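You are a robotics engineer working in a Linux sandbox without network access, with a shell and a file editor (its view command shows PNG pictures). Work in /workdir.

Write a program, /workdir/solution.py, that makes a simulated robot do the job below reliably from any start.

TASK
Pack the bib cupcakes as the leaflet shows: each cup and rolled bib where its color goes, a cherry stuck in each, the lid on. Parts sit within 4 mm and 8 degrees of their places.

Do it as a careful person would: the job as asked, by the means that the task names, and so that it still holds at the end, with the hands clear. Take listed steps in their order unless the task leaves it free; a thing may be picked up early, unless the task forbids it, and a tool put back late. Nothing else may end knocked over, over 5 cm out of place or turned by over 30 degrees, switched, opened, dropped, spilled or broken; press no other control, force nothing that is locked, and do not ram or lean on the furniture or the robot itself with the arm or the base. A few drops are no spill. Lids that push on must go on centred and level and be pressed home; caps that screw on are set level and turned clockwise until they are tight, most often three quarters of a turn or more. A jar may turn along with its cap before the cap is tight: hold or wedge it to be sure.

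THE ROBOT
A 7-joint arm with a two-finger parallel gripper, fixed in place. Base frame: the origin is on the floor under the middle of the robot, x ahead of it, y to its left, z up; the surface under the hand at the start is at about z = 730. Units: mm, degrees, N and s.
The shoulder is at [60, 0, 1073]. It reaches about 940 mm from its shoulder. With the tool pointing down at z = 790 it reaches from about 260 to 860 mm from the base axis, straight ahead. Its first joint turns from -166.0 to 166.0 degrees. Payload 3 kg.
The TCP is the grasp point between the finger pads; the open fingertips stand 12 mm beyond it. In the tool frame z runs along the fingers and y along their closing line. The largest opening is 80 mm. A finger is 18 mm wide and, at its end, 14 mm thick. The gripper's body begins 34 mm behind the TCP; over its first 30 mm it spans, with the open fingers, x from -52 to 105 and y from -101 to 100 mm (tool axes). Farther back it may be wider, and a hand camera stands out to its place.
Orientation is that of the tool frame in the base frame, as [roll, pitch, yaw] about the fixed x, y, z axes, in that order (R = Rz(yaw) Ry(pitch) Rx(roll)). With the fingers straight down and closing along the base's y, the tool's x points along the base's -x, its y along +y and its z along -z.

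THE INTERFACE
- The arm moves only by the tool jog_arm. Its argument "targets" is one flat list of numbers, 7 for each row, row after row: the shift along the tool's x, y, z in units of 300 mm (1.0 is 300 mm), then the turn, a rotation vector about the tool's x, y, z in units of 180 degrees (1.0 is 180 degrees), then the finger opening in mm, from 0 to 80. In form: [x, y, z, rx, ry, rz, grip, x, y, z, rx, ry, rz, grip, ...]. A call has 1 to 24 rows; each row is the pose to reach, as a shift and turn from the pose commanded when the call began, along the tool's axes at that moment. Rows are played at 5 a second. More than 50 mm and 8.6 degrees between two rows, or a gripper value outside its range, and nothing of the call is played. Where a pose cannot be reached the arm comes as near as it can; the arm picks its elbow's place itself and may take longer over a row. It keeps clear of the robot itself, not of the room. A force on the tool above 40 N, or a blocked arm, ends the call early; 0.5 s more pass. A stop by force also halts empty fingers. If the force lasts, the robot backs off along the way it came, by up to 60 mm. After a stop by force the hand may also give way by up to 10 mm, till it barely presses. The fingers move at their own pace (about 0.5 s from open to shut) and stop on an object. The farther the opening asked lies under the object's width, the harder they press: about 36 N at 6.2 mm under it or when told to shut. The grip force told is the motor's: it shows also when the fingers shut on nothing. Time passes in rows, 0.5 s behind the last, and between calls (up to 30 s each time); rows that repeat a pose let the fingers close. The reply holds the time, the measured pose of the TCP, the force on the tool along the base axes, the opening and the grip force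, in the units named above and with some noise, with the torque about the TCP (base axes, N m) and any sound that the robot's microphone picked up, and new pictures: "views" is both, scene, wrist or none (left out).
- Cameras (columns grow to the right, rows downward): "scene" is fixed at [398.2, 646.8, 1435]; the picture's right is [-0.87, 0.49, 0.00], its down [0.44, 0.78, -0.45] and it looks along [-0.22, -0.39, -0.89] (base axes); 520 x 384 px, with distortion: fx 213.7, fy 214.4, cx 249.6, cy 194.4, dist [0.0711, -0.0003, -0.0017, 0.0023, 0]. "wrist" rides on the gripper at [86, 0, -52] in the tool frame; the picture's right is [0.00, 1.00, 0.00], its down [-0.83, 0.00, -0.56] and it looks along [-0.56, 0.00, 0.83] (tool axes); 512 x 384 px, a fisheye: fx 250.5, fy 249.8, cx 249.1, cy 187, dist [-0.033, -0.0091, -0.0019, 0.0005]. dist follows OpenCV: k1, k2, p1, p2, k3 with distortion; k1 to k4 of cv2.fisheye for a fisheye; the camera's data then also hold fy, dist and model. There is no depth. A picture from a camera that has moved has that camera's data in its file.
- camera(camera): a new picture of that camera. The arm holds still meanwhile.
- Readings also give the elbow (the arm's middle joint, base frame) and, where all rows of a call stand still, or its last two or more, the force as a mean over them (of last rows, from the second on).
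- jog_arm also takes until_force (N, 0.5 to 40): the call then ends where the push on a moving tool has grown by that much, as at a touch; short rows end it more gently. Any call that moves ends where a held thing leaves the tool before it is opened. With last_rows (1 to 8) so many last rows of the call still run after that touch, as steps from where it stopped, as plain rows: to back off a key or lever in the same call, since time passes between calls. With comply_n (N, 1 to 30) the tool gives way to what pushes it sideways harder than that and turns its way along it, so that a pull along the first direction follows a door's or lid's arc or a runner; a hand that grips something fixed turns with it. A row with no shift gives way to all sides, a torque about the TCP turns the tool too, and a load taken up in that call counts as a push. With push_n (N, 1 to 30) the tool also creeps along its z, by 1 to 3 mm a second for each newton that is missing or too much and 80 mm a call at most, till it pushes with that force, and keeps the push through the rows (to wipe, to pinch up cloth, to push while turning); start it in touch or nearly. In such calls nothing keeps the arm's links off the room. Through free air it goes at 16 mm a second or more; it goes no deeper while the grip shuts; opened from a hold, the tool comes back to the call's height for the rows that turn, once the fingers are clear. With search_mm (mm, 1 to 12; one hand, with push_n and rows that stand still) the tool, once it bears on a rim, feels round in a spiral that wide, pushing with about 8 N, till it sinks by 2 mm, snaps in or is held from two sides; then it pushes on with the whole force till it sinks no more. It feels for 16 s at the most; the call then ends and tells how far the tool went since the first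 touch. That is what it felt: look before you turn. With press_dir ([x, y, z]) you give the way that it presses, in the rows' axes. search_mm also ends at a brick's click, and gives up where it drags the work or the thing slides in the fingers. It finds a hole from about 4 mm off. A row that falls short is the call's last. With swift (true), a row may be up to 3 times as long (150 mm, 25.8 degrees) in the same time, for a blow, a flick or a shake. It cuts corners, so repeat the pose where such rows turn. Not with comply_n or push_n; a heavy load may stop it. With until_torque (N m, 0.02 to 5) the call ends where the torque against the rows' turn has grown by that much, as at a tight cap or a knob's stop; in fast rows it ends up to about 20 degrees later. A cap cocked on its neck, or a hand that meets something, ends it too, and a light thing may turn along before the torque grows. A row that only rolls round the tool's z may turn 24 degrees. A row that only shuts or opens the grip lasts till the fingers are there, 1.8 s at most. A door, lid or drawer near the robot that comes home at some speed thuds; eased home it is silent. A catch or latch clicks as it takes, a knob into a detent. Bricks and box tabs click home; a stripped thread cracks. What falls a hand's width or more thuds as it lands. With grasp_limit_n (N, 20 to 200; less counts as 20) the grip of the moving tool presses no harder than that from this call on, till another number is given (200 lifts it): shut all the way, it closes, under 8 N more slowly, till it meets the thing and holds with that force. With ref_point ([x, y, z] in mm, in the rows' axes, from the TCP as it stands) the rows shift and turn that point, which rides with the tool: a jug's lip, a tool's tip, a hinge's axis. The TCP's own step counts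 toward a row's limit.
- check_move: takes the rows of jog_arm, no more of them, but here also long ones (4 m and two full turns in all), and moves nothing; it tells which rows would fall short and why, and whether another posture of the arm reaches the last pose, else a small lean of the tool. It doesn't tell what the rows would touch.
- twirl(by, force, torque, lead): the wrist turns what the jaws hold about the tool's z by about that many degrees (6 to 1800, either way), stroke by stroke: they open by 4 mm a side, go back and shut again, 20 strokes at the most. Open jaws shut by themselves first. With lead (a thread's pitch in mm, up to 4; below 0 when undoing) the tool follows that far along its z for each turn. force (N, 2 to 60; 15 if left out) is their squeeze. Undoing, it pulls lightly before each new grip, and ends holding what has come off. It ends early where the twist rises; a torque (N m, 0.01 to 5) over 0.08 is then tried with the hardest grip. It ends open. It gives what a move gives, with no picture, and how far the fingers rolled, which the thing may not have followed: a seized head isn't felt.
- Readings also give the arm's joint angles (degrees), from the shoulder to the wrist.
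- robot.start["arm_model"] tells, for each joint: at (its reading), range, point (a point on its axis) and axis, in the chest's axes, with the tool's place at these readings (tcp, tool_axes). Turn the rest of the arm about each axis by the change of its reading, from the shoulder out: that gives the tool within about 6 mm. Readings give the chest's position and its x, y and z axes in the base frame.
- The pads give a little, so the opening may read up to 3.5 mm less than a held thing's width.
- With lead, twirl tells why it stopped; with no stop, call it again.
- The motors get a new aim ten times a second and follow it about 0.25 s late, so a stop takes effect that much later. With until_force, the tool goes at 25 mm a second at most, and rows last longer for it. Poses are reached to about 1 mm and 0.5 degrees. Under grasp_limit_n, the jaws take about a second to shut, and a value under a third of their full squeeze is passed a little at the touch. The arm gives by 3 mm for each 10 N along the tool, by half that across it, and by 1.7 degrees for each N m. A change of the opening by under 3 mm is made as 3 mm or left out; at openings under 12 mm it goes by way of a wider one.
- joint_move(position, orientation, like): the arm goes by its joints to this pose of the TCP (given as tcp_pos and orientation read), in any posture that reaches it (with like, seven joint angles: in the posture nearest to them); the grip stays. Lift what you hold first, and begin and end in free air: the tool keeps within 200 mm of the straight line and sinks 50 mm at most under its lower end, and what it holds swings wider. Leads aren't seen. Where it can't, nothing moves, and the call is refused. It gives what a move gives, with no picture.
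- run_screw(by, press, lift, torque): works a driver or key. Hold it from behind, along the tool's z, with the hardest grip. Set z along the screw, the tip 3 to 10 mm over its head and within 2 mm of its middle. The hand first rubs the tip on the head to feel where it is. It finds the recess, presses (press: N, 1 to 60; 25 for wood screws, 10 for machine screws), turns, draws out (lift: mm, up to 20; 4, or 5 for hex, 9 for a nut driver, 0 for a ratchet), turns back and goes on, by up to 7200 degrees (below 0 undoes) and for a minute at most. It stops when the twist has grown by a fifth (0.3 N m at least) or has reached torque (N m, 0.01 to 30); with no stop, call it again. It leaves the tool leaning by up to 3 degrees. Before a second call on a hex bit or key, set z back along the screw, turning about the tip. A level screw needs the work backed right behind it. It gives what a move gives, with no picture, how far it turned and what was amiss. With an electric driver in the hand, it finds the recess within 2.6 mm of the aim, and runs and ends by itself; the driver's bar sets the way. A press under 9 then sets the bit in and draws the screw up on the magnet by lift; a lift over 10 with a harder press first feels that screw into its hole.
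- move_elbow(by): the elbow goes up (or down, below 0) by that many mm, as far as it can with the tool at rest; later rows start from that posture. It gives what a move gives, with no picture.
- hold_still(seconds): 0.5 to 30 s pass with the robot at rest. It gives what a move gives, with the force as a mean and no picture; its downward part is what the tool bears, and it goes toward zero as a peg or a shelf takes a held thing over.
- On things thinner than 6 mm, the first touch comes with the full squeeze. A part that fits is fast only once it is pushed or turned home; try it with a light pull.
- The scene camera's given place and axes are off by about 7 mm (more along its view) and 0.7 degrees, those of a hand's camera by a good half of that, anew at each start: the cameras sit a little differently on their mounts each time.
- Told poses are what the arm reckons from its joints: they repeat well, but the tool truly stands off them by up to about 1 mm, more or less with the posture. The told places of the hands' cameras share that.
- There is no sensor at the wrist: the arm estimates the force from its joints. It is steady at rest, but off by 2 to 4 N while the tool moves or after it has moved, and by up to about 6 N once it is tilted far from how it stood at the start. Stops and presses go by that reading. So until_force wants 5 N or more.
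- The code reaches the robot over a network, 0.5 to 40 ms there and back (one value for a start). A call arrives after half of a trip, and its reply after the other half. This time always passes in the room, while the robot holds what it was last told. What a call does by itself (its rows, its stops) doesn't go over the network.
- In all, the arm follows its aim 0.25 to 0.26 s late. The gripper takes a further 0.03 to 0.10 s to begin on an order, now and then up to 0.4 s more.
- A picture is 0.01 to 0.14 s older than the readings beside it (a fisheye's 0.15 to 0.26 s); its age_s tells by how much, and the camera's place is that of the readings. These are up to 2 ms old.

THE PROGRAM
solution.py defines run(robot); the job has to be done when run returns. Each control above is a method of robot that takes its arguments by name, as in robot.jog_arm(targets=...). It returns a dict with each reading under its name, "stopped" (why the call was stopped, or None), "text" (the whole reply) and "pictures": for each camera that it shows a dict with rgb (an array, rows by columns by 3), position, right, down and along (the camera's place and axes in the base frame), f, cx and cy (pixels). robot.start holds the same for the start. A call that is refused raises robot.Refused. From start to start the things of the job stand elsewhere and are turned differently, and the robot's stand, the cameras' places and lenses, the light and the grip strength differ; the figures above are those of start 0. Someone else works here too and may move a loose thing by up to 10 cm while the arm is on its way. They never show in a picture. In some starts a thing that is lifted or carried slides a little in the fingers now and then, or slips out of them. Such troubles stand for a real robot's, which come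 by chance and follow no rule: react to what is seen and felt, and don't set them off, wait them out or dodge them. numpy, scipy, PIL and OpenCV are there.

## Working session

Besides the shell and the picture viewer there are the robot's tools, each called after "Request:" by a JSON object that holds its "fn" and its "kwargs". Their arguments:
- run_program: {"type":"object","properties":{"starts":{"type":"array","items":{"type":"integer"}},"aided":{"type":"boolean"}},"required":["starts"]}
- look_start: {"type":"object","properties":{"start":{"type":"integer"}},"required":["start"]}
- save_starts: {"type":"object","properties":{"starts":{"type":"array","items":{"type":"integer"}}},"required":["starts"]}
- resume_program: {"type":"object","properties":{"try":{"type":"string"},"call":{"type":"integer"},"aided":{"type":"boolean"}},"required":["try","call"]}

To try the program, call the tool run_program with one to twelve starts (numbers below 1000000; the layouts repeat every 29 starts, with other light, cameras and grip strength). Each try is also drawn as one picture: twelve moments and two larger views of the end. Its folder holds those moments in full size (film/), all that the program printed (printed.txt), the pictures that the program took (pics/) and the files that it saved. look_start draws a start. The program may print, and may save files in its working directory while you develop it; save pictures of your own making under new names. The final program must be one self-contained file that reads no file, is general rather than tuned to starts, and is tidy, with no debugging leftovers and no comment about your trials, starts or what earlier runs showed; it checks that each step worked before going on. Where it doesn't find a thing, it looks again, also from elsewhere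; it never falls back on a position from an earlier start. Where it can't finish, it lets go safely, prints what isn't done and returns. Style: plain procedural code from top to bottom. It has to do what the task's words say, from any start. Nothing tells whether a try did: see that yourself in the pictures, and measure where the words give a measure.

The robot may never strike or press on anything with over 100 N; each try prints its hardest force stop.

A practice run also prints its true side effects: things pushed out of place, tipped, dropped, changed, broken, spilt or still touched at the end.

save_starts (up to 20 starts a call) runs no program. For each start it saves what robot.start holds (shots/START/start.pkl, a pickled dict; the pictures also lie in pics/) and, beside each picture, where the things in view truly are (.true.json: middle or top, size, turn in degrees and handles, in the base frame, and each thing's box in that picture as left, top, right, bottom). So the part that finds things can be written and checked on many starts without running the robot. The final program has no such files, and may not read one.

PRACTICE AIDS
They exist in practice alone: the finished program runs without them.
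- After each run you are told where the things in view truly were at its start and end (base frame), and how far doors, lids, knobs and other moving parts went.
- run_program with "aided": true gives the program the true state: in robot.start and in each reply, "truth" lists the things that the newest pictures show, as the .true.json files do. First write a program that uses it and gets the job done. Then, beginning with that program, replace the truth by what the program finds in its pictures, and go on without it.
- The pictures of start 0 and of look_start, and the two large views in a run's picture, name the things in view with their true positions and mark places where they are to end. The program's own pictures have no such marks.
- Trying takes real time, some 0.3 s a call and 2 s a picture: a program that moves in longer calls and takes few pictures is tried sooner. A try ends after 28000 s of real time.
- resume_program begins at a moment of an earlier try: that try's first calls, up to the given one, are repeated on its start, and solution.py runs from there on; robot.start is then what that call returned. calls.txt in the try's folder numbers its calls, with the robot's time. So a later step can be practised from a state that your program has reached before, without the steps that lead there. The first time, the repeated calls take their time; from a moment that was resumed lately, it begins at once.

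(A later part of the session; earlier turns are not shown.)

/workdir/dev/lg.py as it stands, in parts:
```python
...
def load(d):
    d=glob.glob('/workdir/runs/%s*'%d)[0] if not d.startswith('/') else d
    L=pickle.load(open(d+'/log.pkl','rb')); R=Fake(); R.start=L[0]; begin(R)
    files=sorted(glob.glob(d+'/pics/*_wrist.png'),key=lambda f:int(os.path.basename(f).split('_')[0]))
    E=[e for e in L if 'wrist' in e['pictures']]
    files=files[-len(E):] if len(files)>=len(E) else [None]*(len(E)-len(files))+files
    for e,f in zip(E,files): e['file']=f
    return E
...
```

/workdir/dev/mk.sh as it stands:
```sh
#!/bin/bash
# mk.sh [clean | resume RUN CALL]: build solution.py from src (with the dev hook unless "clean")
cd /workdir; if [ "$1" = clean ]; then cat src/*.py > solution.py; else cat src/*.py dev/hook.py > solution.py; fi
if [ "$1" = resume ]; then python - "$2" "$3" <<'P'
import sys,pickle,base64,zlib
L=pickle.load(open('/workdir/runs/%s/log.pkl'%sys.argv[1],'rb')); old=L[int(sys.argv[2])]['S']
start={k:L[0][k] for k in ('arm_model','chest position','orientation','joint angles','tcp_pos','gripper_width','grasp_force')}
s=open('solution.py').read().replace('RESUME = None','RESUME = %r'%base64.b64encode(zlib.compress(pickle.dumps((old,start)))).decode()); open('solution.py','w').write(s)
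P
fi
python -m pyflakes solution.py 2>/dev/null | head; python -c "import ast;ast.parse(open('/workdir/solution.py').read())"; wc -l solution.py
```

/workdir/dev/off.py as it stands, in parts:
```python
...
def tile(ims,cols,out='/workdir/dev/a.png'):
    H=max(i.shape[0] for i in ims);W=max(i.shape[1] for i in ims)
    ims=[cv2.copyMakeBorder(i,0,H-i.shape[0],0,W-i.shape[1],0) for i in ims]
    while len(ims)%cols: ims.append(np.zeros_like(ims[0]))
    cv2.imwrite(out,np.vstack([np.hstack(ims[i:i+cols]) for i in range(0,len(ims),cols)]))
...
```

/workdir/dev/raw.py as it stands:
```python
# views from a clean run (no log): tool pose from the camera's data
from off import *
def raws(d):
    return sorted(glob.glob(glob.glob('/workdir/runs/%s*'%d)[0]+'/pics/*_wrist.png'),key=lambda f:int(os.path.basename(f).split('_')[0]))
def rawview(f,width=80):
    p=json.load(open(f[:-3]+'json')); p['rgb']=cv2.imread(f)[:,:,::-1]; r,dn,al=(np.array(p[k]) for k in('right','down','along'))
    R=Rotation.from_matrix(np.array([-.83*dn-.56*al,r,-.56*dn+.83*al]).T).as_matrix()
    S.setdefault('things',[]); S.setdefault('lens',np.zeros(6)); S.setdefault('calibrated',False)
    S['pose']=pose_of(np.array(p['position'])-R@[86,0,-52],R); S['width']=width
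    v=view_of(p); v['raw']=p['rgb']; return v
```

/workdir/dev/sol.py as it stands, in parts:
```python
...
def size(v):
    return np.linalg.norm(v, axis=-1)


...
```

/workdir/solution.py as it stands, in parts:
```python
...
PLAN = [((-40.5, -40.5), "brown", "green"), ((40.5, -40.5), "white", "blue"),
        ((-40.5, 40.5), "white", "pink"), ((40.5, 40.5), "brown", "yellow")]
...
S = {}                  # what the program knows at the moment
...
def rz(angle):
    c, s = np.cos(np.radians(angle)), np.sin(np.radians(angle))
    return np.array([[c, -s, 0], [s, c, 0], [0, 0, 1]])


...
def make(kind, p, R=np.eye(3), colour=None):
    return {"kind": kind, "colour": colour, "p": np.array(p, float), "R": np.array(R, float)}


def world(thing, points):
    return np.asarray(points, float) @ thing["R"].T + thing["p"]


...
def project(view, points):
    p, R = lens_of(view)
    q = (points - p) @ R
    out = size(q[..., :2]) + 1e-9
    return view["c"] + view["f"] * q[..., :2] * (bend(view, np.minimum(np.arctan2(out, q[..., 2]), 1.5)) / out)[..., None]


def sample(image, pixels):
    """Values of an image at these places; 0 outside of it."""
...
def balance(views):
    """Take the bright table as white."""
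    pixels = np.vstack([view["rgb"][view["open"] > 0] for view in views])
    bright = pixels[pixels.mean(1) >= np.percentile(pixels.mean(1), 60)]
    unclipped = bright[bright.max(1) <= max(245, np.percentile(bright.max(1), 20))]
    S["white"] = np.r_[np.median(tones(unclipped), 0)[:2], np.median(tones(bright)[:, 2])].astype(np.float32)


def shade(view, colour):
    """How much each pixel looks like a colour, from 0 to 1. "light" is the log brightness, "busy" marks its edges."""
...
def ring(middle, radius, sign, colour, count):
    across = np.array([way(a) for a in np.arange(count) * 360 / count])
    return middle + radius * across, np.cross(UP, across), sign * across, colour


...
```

View /workdir/dev/a.png

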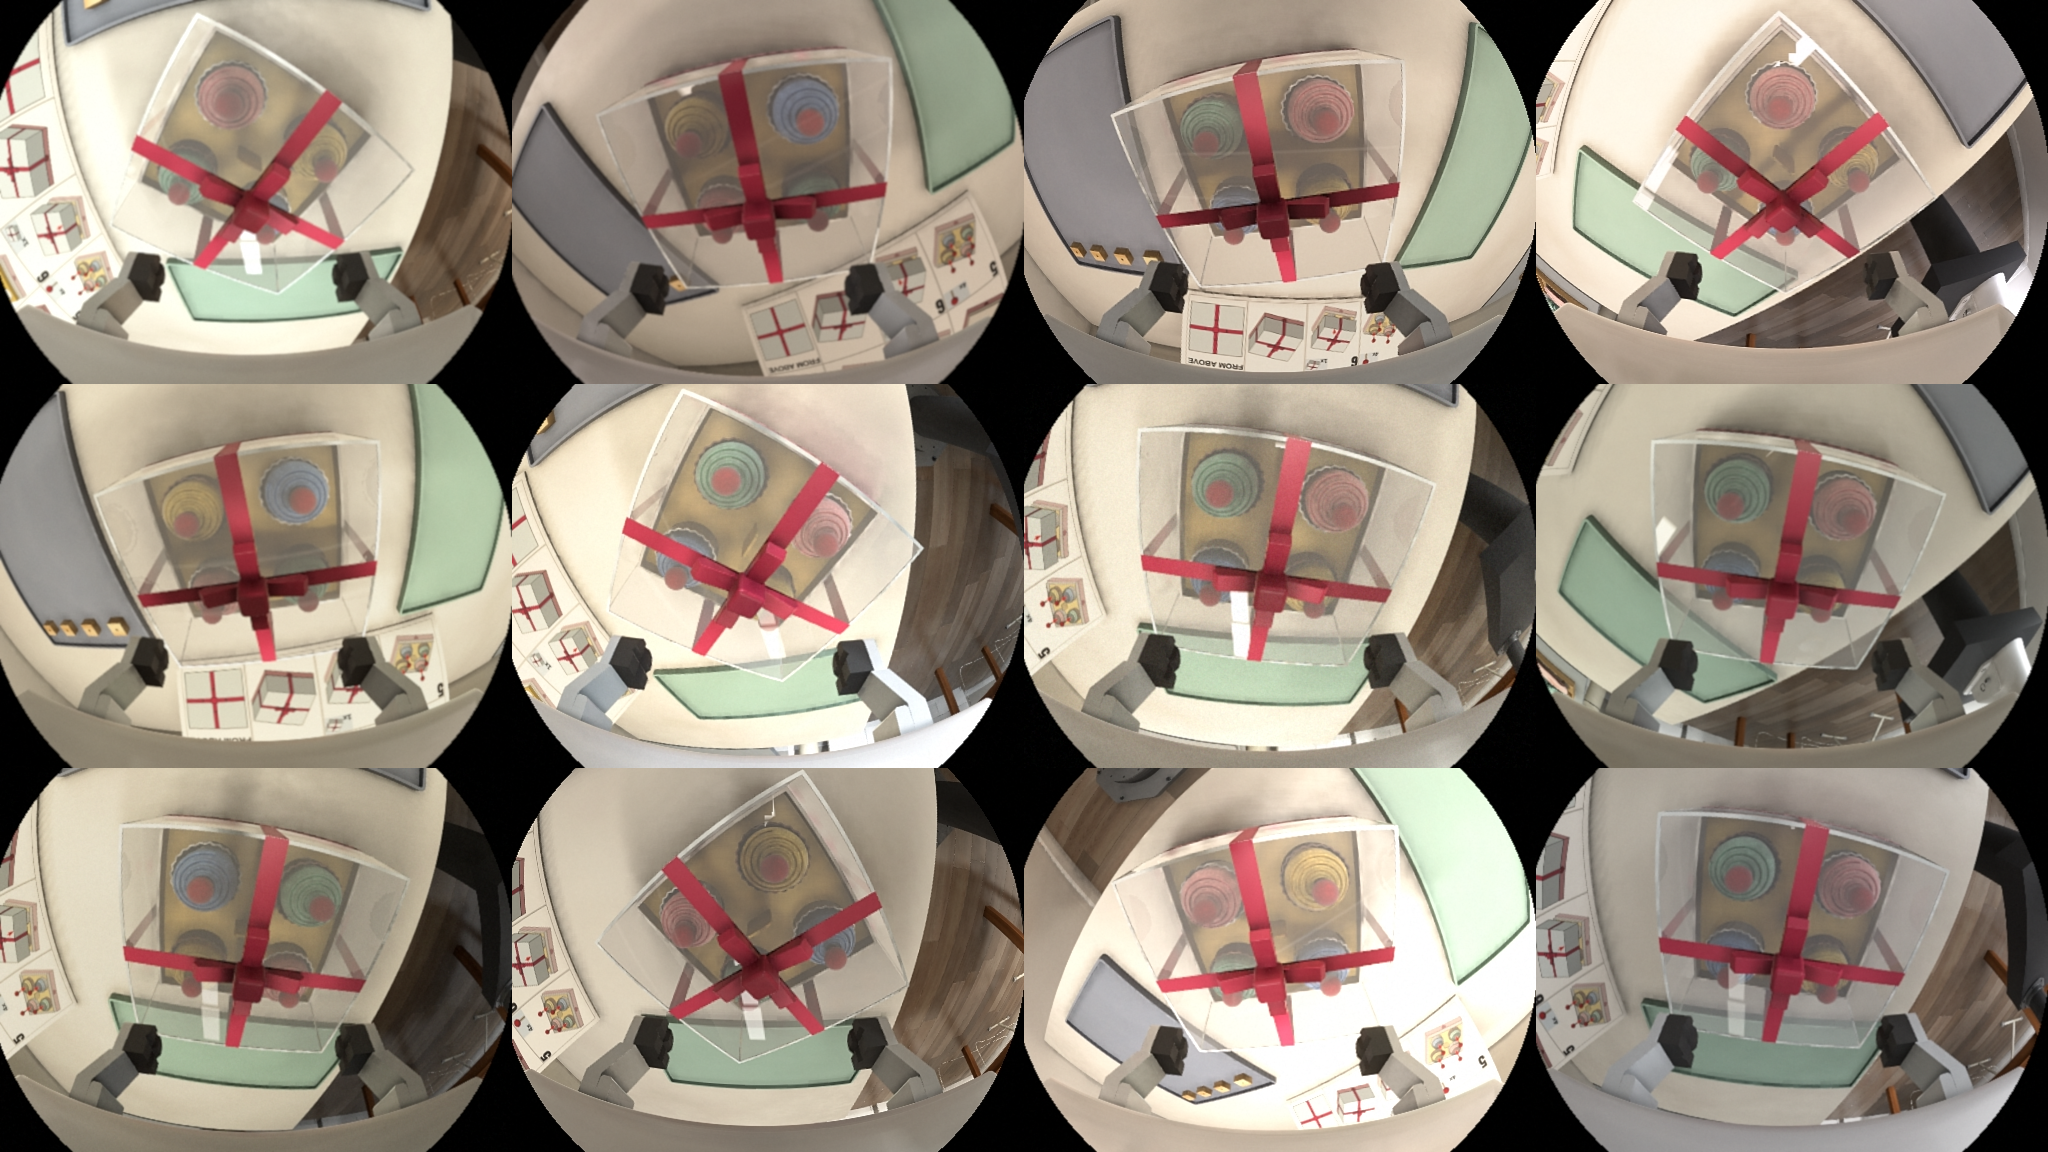

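```bash
cd /workdir; ls shots | head; python - <<'E'
import json,glob
f=sorted(glob.glob('/workdir/shots/*/pics/*.true.json')+glob.glob('/workdir/shots/*/*.true.json'))[0]; print(f)
T=json.load(open(f))
for t in (T if isinstance(T,list) else T.get('things',T)): 
    if any(k in str(t) for k in ('lid','insert','box\'')): print(str(t)[:400])
E
```

```text
0
1
10
11
12
13
14
15
16
17
/workdir/shots/0/pics/000_scene.true.json
{'name': 'cupcake box', 'centre': [387.0, 505.0, 748.0], 'size': [169.0, 169.0, 36.0], 'yaw': 91.0, 'tilt': 0, 'foot_top_z': [730.0, 766.0], 'box': [196, 222, 272, 302]}
{'name': 'card insert', 'centre': [129.0, 689.0, 759.0], 'size': [154.0, 154.0, 48.0], 'yaw': -44.0, 'tilt': 0, 'foot_top_z': [735.0, 783.0], 'box': [308, 237, 369, 306]}
{'name': 'clear lid', 'centre': [262.0, 828.0, 783.0], 'size': [169.0, 169.0, 96.0], 'yaw': -44.0, 'tilt': 0, 'foot_top_z': [735.0, 831.0], 'box': [297, 301, 390, 393]}
{'name': 'baking cup', 'centre': [472.0, 306.0, 754.0], 'size': [56.0, 56.0, 38.0], 'yaw': -45.0, 'tilt': 0, 'foot_top_z': [735.0, 773.0], 'box': [172, 208, 191, 226]}
{'name': 'rolled bib', 'centre': [663.0, 380.0, 763.0], 'size': [48.0, 47.0, 56.0], 'yaw': -45.0, 'tilt': 0, 'foot_top_z': [735.0, 791.0], 'box': [116, 260, 140, 279]}
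{'name': 'felt cherry pick', 'centre': [661.0, 500.0, 757.0], 'size': [18.0, 17.0, 43.0], 'yaw': -45.0, 'tilt': 3, 'foot_top_z': [734.0, 779.0], 'box': [137, 306, 146, 315]}
{'name': 'baking cup', 'centre': [596.0, 185.0, 754.0], 'size': [56.0, 56.0, 38.0], 'yaw': 56.0, 'tilt': 0, 'foot_top_z': [735.0, 773.0], 'box': [122, 197, 143, 215]}
{'name': 'rolled bib', 'centre': [564.0, 380.0, 763.0], 'size': [48.0, 47.0, 56.0], 'yaw': 27.0, 'tilt': 0, 'foot_top_z': [735.0, 791.0], 'box': [152, 242, 172, 260]}
{'name': 'felt cherry pick', 'centre': [750.0, 338.0, 741.0], 'size': [18.0, 17.0, 43.0], 'yaw': -16.0, 'tilt': 78, 'foot_top_z': [728.0, 754.0], 'box': [93, 267, 102, 283]}
{'name': 'baking cup', 'centre': [597.0, 314.0, 754.0], 'size': [56.0, 56.0, 38.0], 'yaw': -45.0, 'tilt': 0, 'foot_top_z': [735.0, 773.0], 'box': [133, 229, 155, 248]}
{'name': 'rolled bib', 'centre': [530.0, 247.0, 763.0], 'size': [48.0, 47.0, 56.0], 'yaw': 95.0, 'tilt': 0, 'foot_top_z': [735.0, 791.0], 'box': [148, 203, 166, 219]}
{'name': 'felt cherry pick', 'centre': [743.0, 418.0, 757.0], 'size': [18.0, 17.0, 43.0], 'yaw': -45.0, 'tilt': 3, 'foot_top_z': [734.0, 779.0], 'box': [96, 295, 107, 303]}
{'name': 'baking cup', 'centre': [605.0, 439.0, 754.0], 'size': [56.0, 56.0, 38.0], 'yaw': -45.0, 'tilt': 0, 'foot_top_z': [735.0, 773.0], 'box': [143, 266, 167, 288]}
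{'name': 'rolled bib', 'centre': [681.0, 251.0, 763.0], 'size': [48.0, 47.0, 56.0], 'yaw': -177.0, 'tilt': 0, 'foot_top_z': [735.0, 791.0], 'box': [99, 226, 122, 244]}
{'name': 'felt cherry pick', 'centre': [710.0, 325.0, 741.0], 'size': [18.0, 17.0, 43.0], 'yaw': -103.0, 'tilt': 78, 'foot_top_z': [728.0, 754.0], 'box': [104, 258, 119, 266]}
{'name': 'bib tray', 'centre': [626.0, 343.0, 739.0], 'size': [260.0, 370.0, 19.0], 'yaw': -45.0, 'tilt': 0, 'foot_top_z': [730.0, 749.0], 'box': [61, 193, 202, 339]}
```

```bash
cd /workdir/dev; cat > s5.py <<'E'
from raw import *
ims=[]
for n in (257,260,262,264):
    F=raws('042_start%d'%n)
    im=cv2.imread(F[-1]).astype(np.float32); g=im[20:320,60:440]
    g=cv2.resize(g,None,fx=2.6,fy=2.6,interpolation=cv2.INTER_CUBIC); b=cv2.GaussianBlur(g,(0,0),14)
    ims.append(np.clip(g+2*(g-b),0,255).astype(np.uint8))
tile(ims,2)
E
python s5.py
```

```text
(no output)
```

View /workdir/dev/a.png

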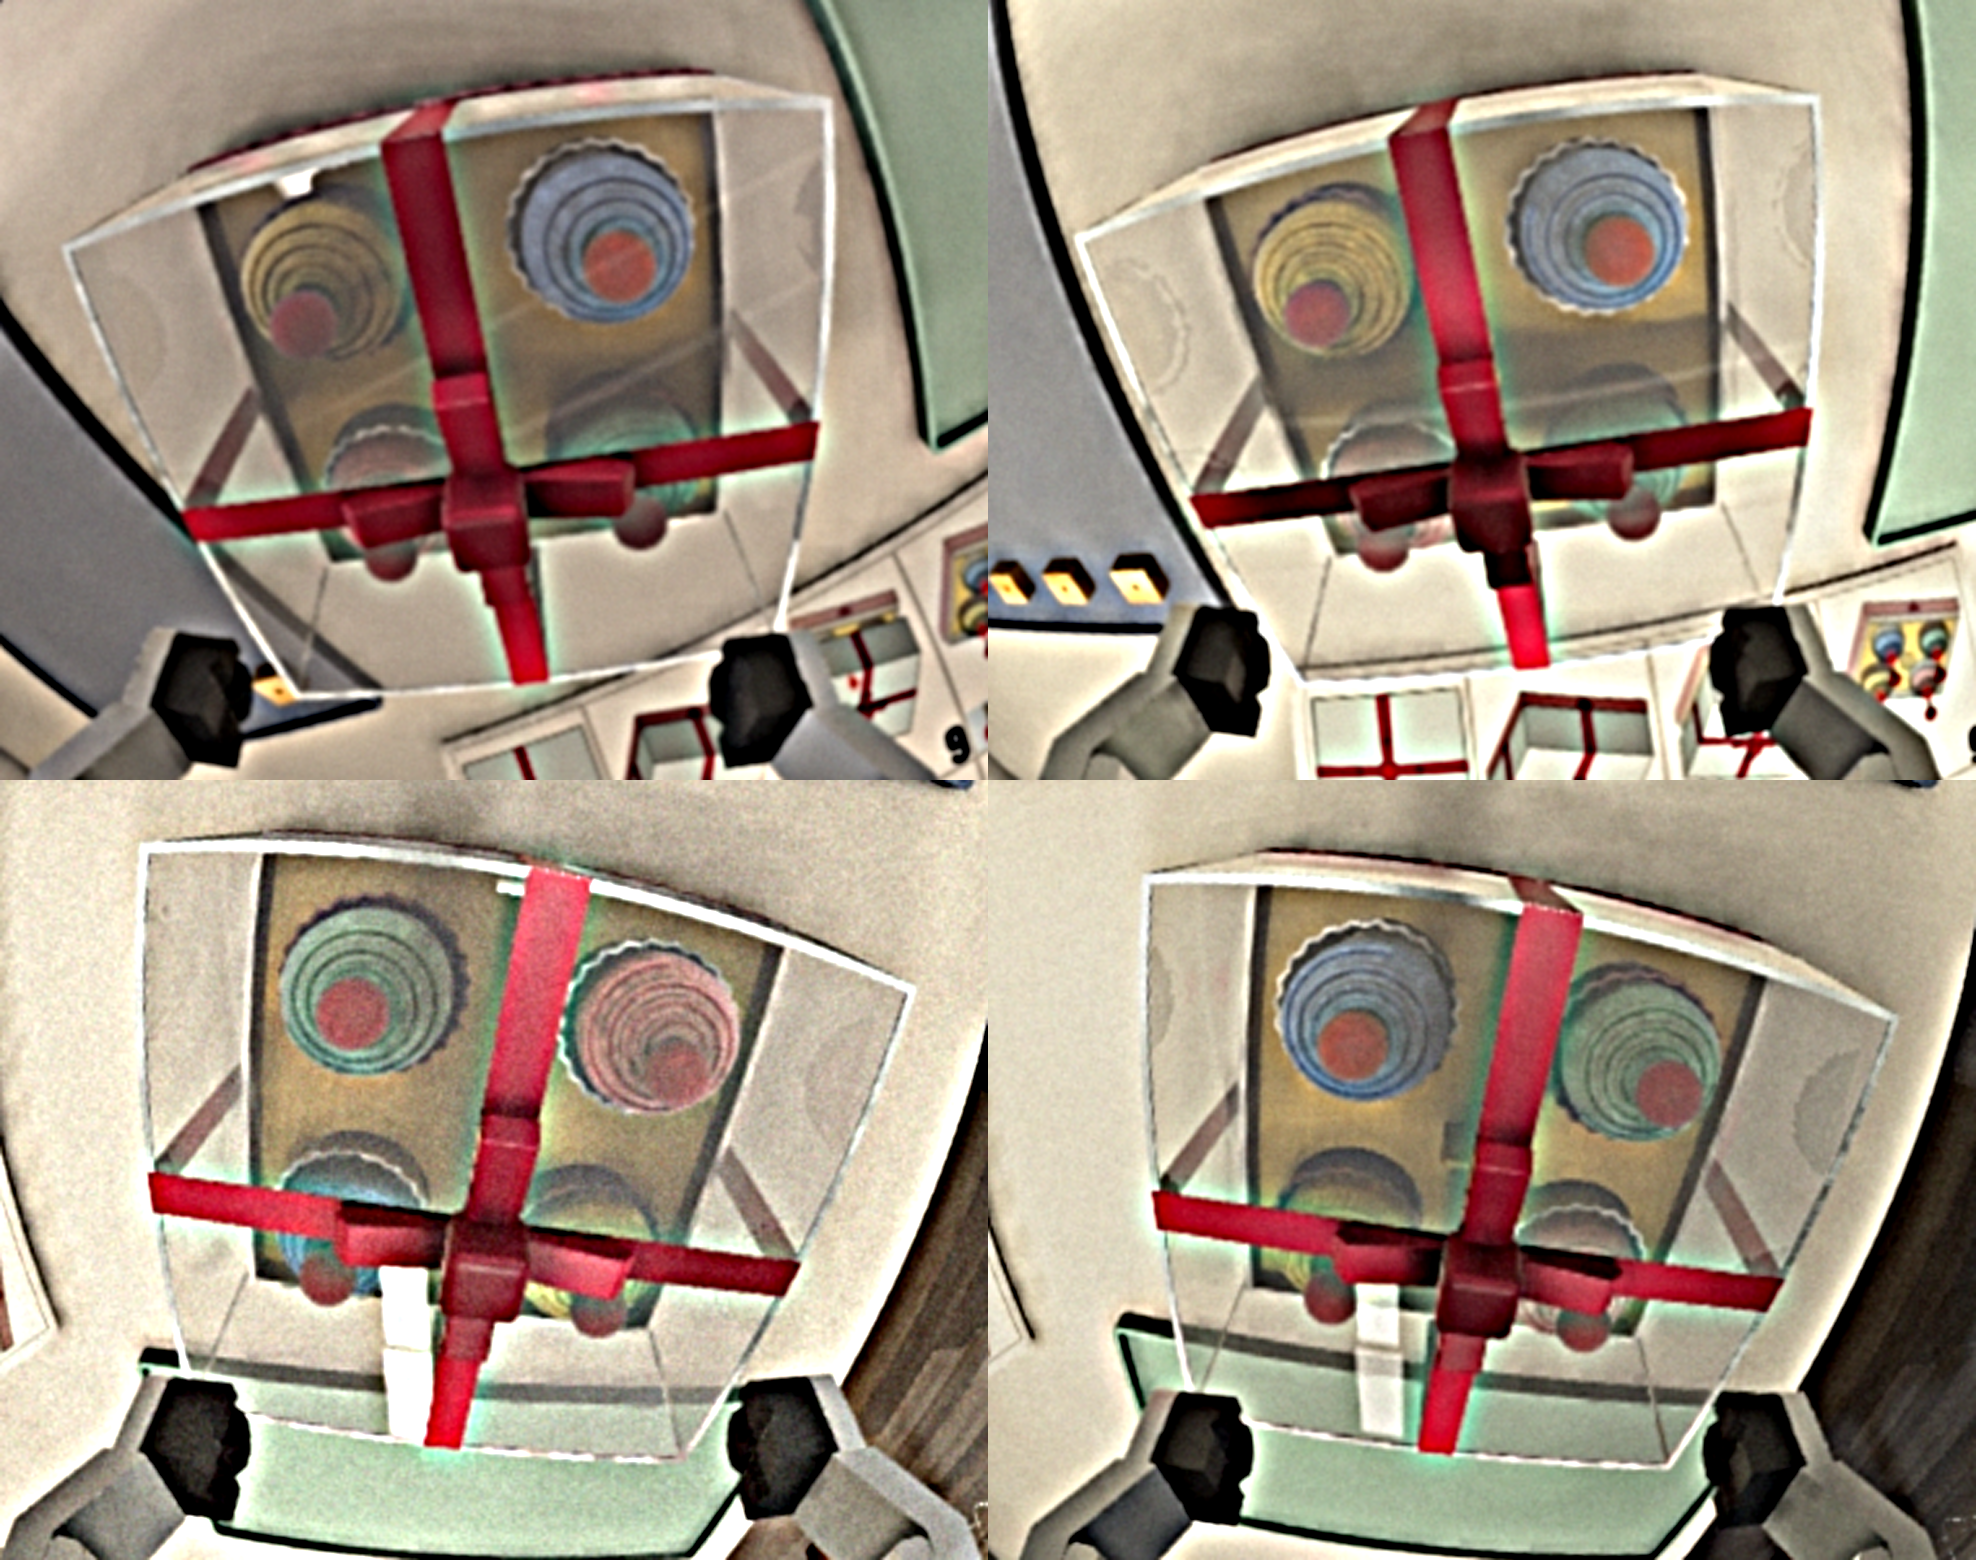

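```bash
cd /workdir/dev; cat > colchk.py <<'E'
# colours at the four places of the box (true box pose), in the last pictures of a run
from raw import *
def colours(run,B):
    for n,box in B.items():
        S.clear(); F=raws('%s_start%d'%(run,n)); V=[rawview(f) for f in F[:8]]
        balance([v for v in V if v['tool']['p'][2]>1040]); b=make('box',[box[0],box[1],730],rz(box[2]))
        V=[rawview(f) for f in F[-3:]]; out=[]
        for place,cup,bib in PLAN:
            P=world(b,np.array([[*place,50]])+ring(0,15,1,None,24)[0])
            s={c:sum((sample(shade(v,c)*v['open'],project(v,P))).sum() for v in V) for c in('green','mint','blue','slate','pink','yellow','wood')}
            s={'green':s['green']+s['mint'],'blue':s['blue']+s['slate'],'pink':s['pink'],'yellow':s['yellow']+s['wood']}
            out.append(max(s,key=s.get))
        print(n,out,'OK' if out==[p[2] for p in PLAN] else 'CHECK')
if __name__=='__main__':
    colours('042',{256:(370,615,-173),257:(484,500,-157),258:(373,534,53),259:(481,522,-138),260:(485,597,-135),261:(386,505,91),262:(446,438,128),263:(376,544,170),264:(332,527,40),265:(344,576,-106),266:(367,552,107),267:(282,507,133)})
E
python colchk.py; cd /workdir; dev/mk.sh clean; awk 'length>130' solution.py | wc -l
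```

```text
256 ['pink', 'blue', 'pink', 'yellow'] CHECK
257 ['green', 'blue', 'pink', 'yellow'] OK
258 ['green', 'blue', 'pink', 'pink'] CHECK
259 ['pink', 'blue', 'pink', 'yellow'] CHECK
260 ['pink', 'blue', 'pink', 'yellow'] CHECK
261 ['pink', 'pink', 'pink', 'yellow'] CHECK
262 ['green', 'pink', 'pink', 'yellow'] CHECK
263 ['pink', 'blue', 'pink', 'yellow'] CHECK
264 ['green', 'blue', 'pink', 'pink'] CHECK
265 ['pink', 'blue', 'pink', 'yellow'] CHECK
266 ['green', 'blue', 'pink', 'yellow'] OK
267 ['green', 'blue', 'pink', 'yellow'] OK
1904 solution.py
0
```

```bash
cd /workdir/dev; cat > colchk.py <<'E'
# colours at the four places of the box (true box pose), in the last pictures of a run without the lid
from raw import *
def colours(run,B):
    for n,box in B.items():
        S.clear(); F=raws('%s_start%d'%(run,n)); V=[rawview(f) for f in F[:8]]
        balance([v for v in V if v['tool']['p'][2]>1040]); b=make('box',[box[0],box[1],730],rz(box[2]))
        res={}
        for f in F[::-1]:
            v=rawview(f)
            if size(v['p'][:2]-b['p'][:2])>130 or v['p'][2]>1000: continue
            for key,z,r,names in (('bibs',52,15,('green','blue','pink','yellow')),('cups',8,9,('brown','white'))):
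                out=[]
                for place,cup,bib in PLAN:
                    P=world(b,np.array([[*place,z if key=='bibs' else 40]])+ring(0,r,1,None,24)[0])
                    s={c:sample(shade(v,c)*v['open'],project(v,P)).mean() for c in names}
                    c=max(s,key=s.get); out.append(c if s[c]>.5 else None)
                if all(out): res.setdefault(key,out)
            if len(res)==2: break
        print(n,res,'OK' if res=={'bibs':[p[2] for p in PLAN],'cups':[p[1] for p in PLAN]} else 'CHECK')
if __name__=='__main__':
    colours('042',{256:(370,615,-173),257:(484,500,-157),258:(373,534,53),259:(481,522,-138),260:(485,597,-135),261:(386,505,91),262:(446,438,128),263:(376,544,170),264:(332,527,40),265:(344,576,-106),266:(367,552,107),267:(282,507,133)})
E
python colchk.py
```

```text
256 {'bibs': ['green', 'blue', 'pink', 'yellow'], 'cups': ['brown', 'white', 'white', 'brown']} OK
257 {'bibs': ['green', 'blue', 'pink', 'yellow'], 'cups': ['brown', 'white', 'white', 'brown']} OK
258 {'bibs': ['green', 'blue', 'pink', 'yellow'], 'cups': ['brown', 'white', 'white', 'brown']} OK
259 {'bibs': ['green', 'blue', 'pink', 'yellow'], 'cups': ['brown', 'white', 'white', 'brown']} OK
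260 {'bibs': ['green', 'blue', 'pink', 'yellow'], 'cups': ['brown', 'white', 'white', 'brown']} OK
261 {'bibs': ['green', 'blue', 'pink', 'yellow'], 'cups': ['brown', 'white', 'white', 'brown']} OK
262 {'bibs': ['green', 'blue', 'pink', 'yellow'], 'cups': ['brown', 'white', 'white', 'brown']} OK
263 {'bibs': ['green', 'blue', 'pink', 'yellow'], 'cups': ['brown', 'white', 'white', 'brown']} OK
264 {'bibs': ['green', 'blue', 'pink', 'yellow'], 'cups': ['brown', 'white', 'white', 'brown']} OK
265 {'bibs': ['green', 'blue', 'pink', 'yellow'], 'cups': ['brown', 'white', 'white', 'brown']} OK
266 {'bibs': ['green', 'blue', 'pink', 'yellow'], 'cups': ['brown', 'white', 'white', 'brown']} OK
267 {'bibs': ['green', 'blue', 'pink', 'yellow'], 'cups': ['brown', 'white', 'white', 'brown']} OK
```

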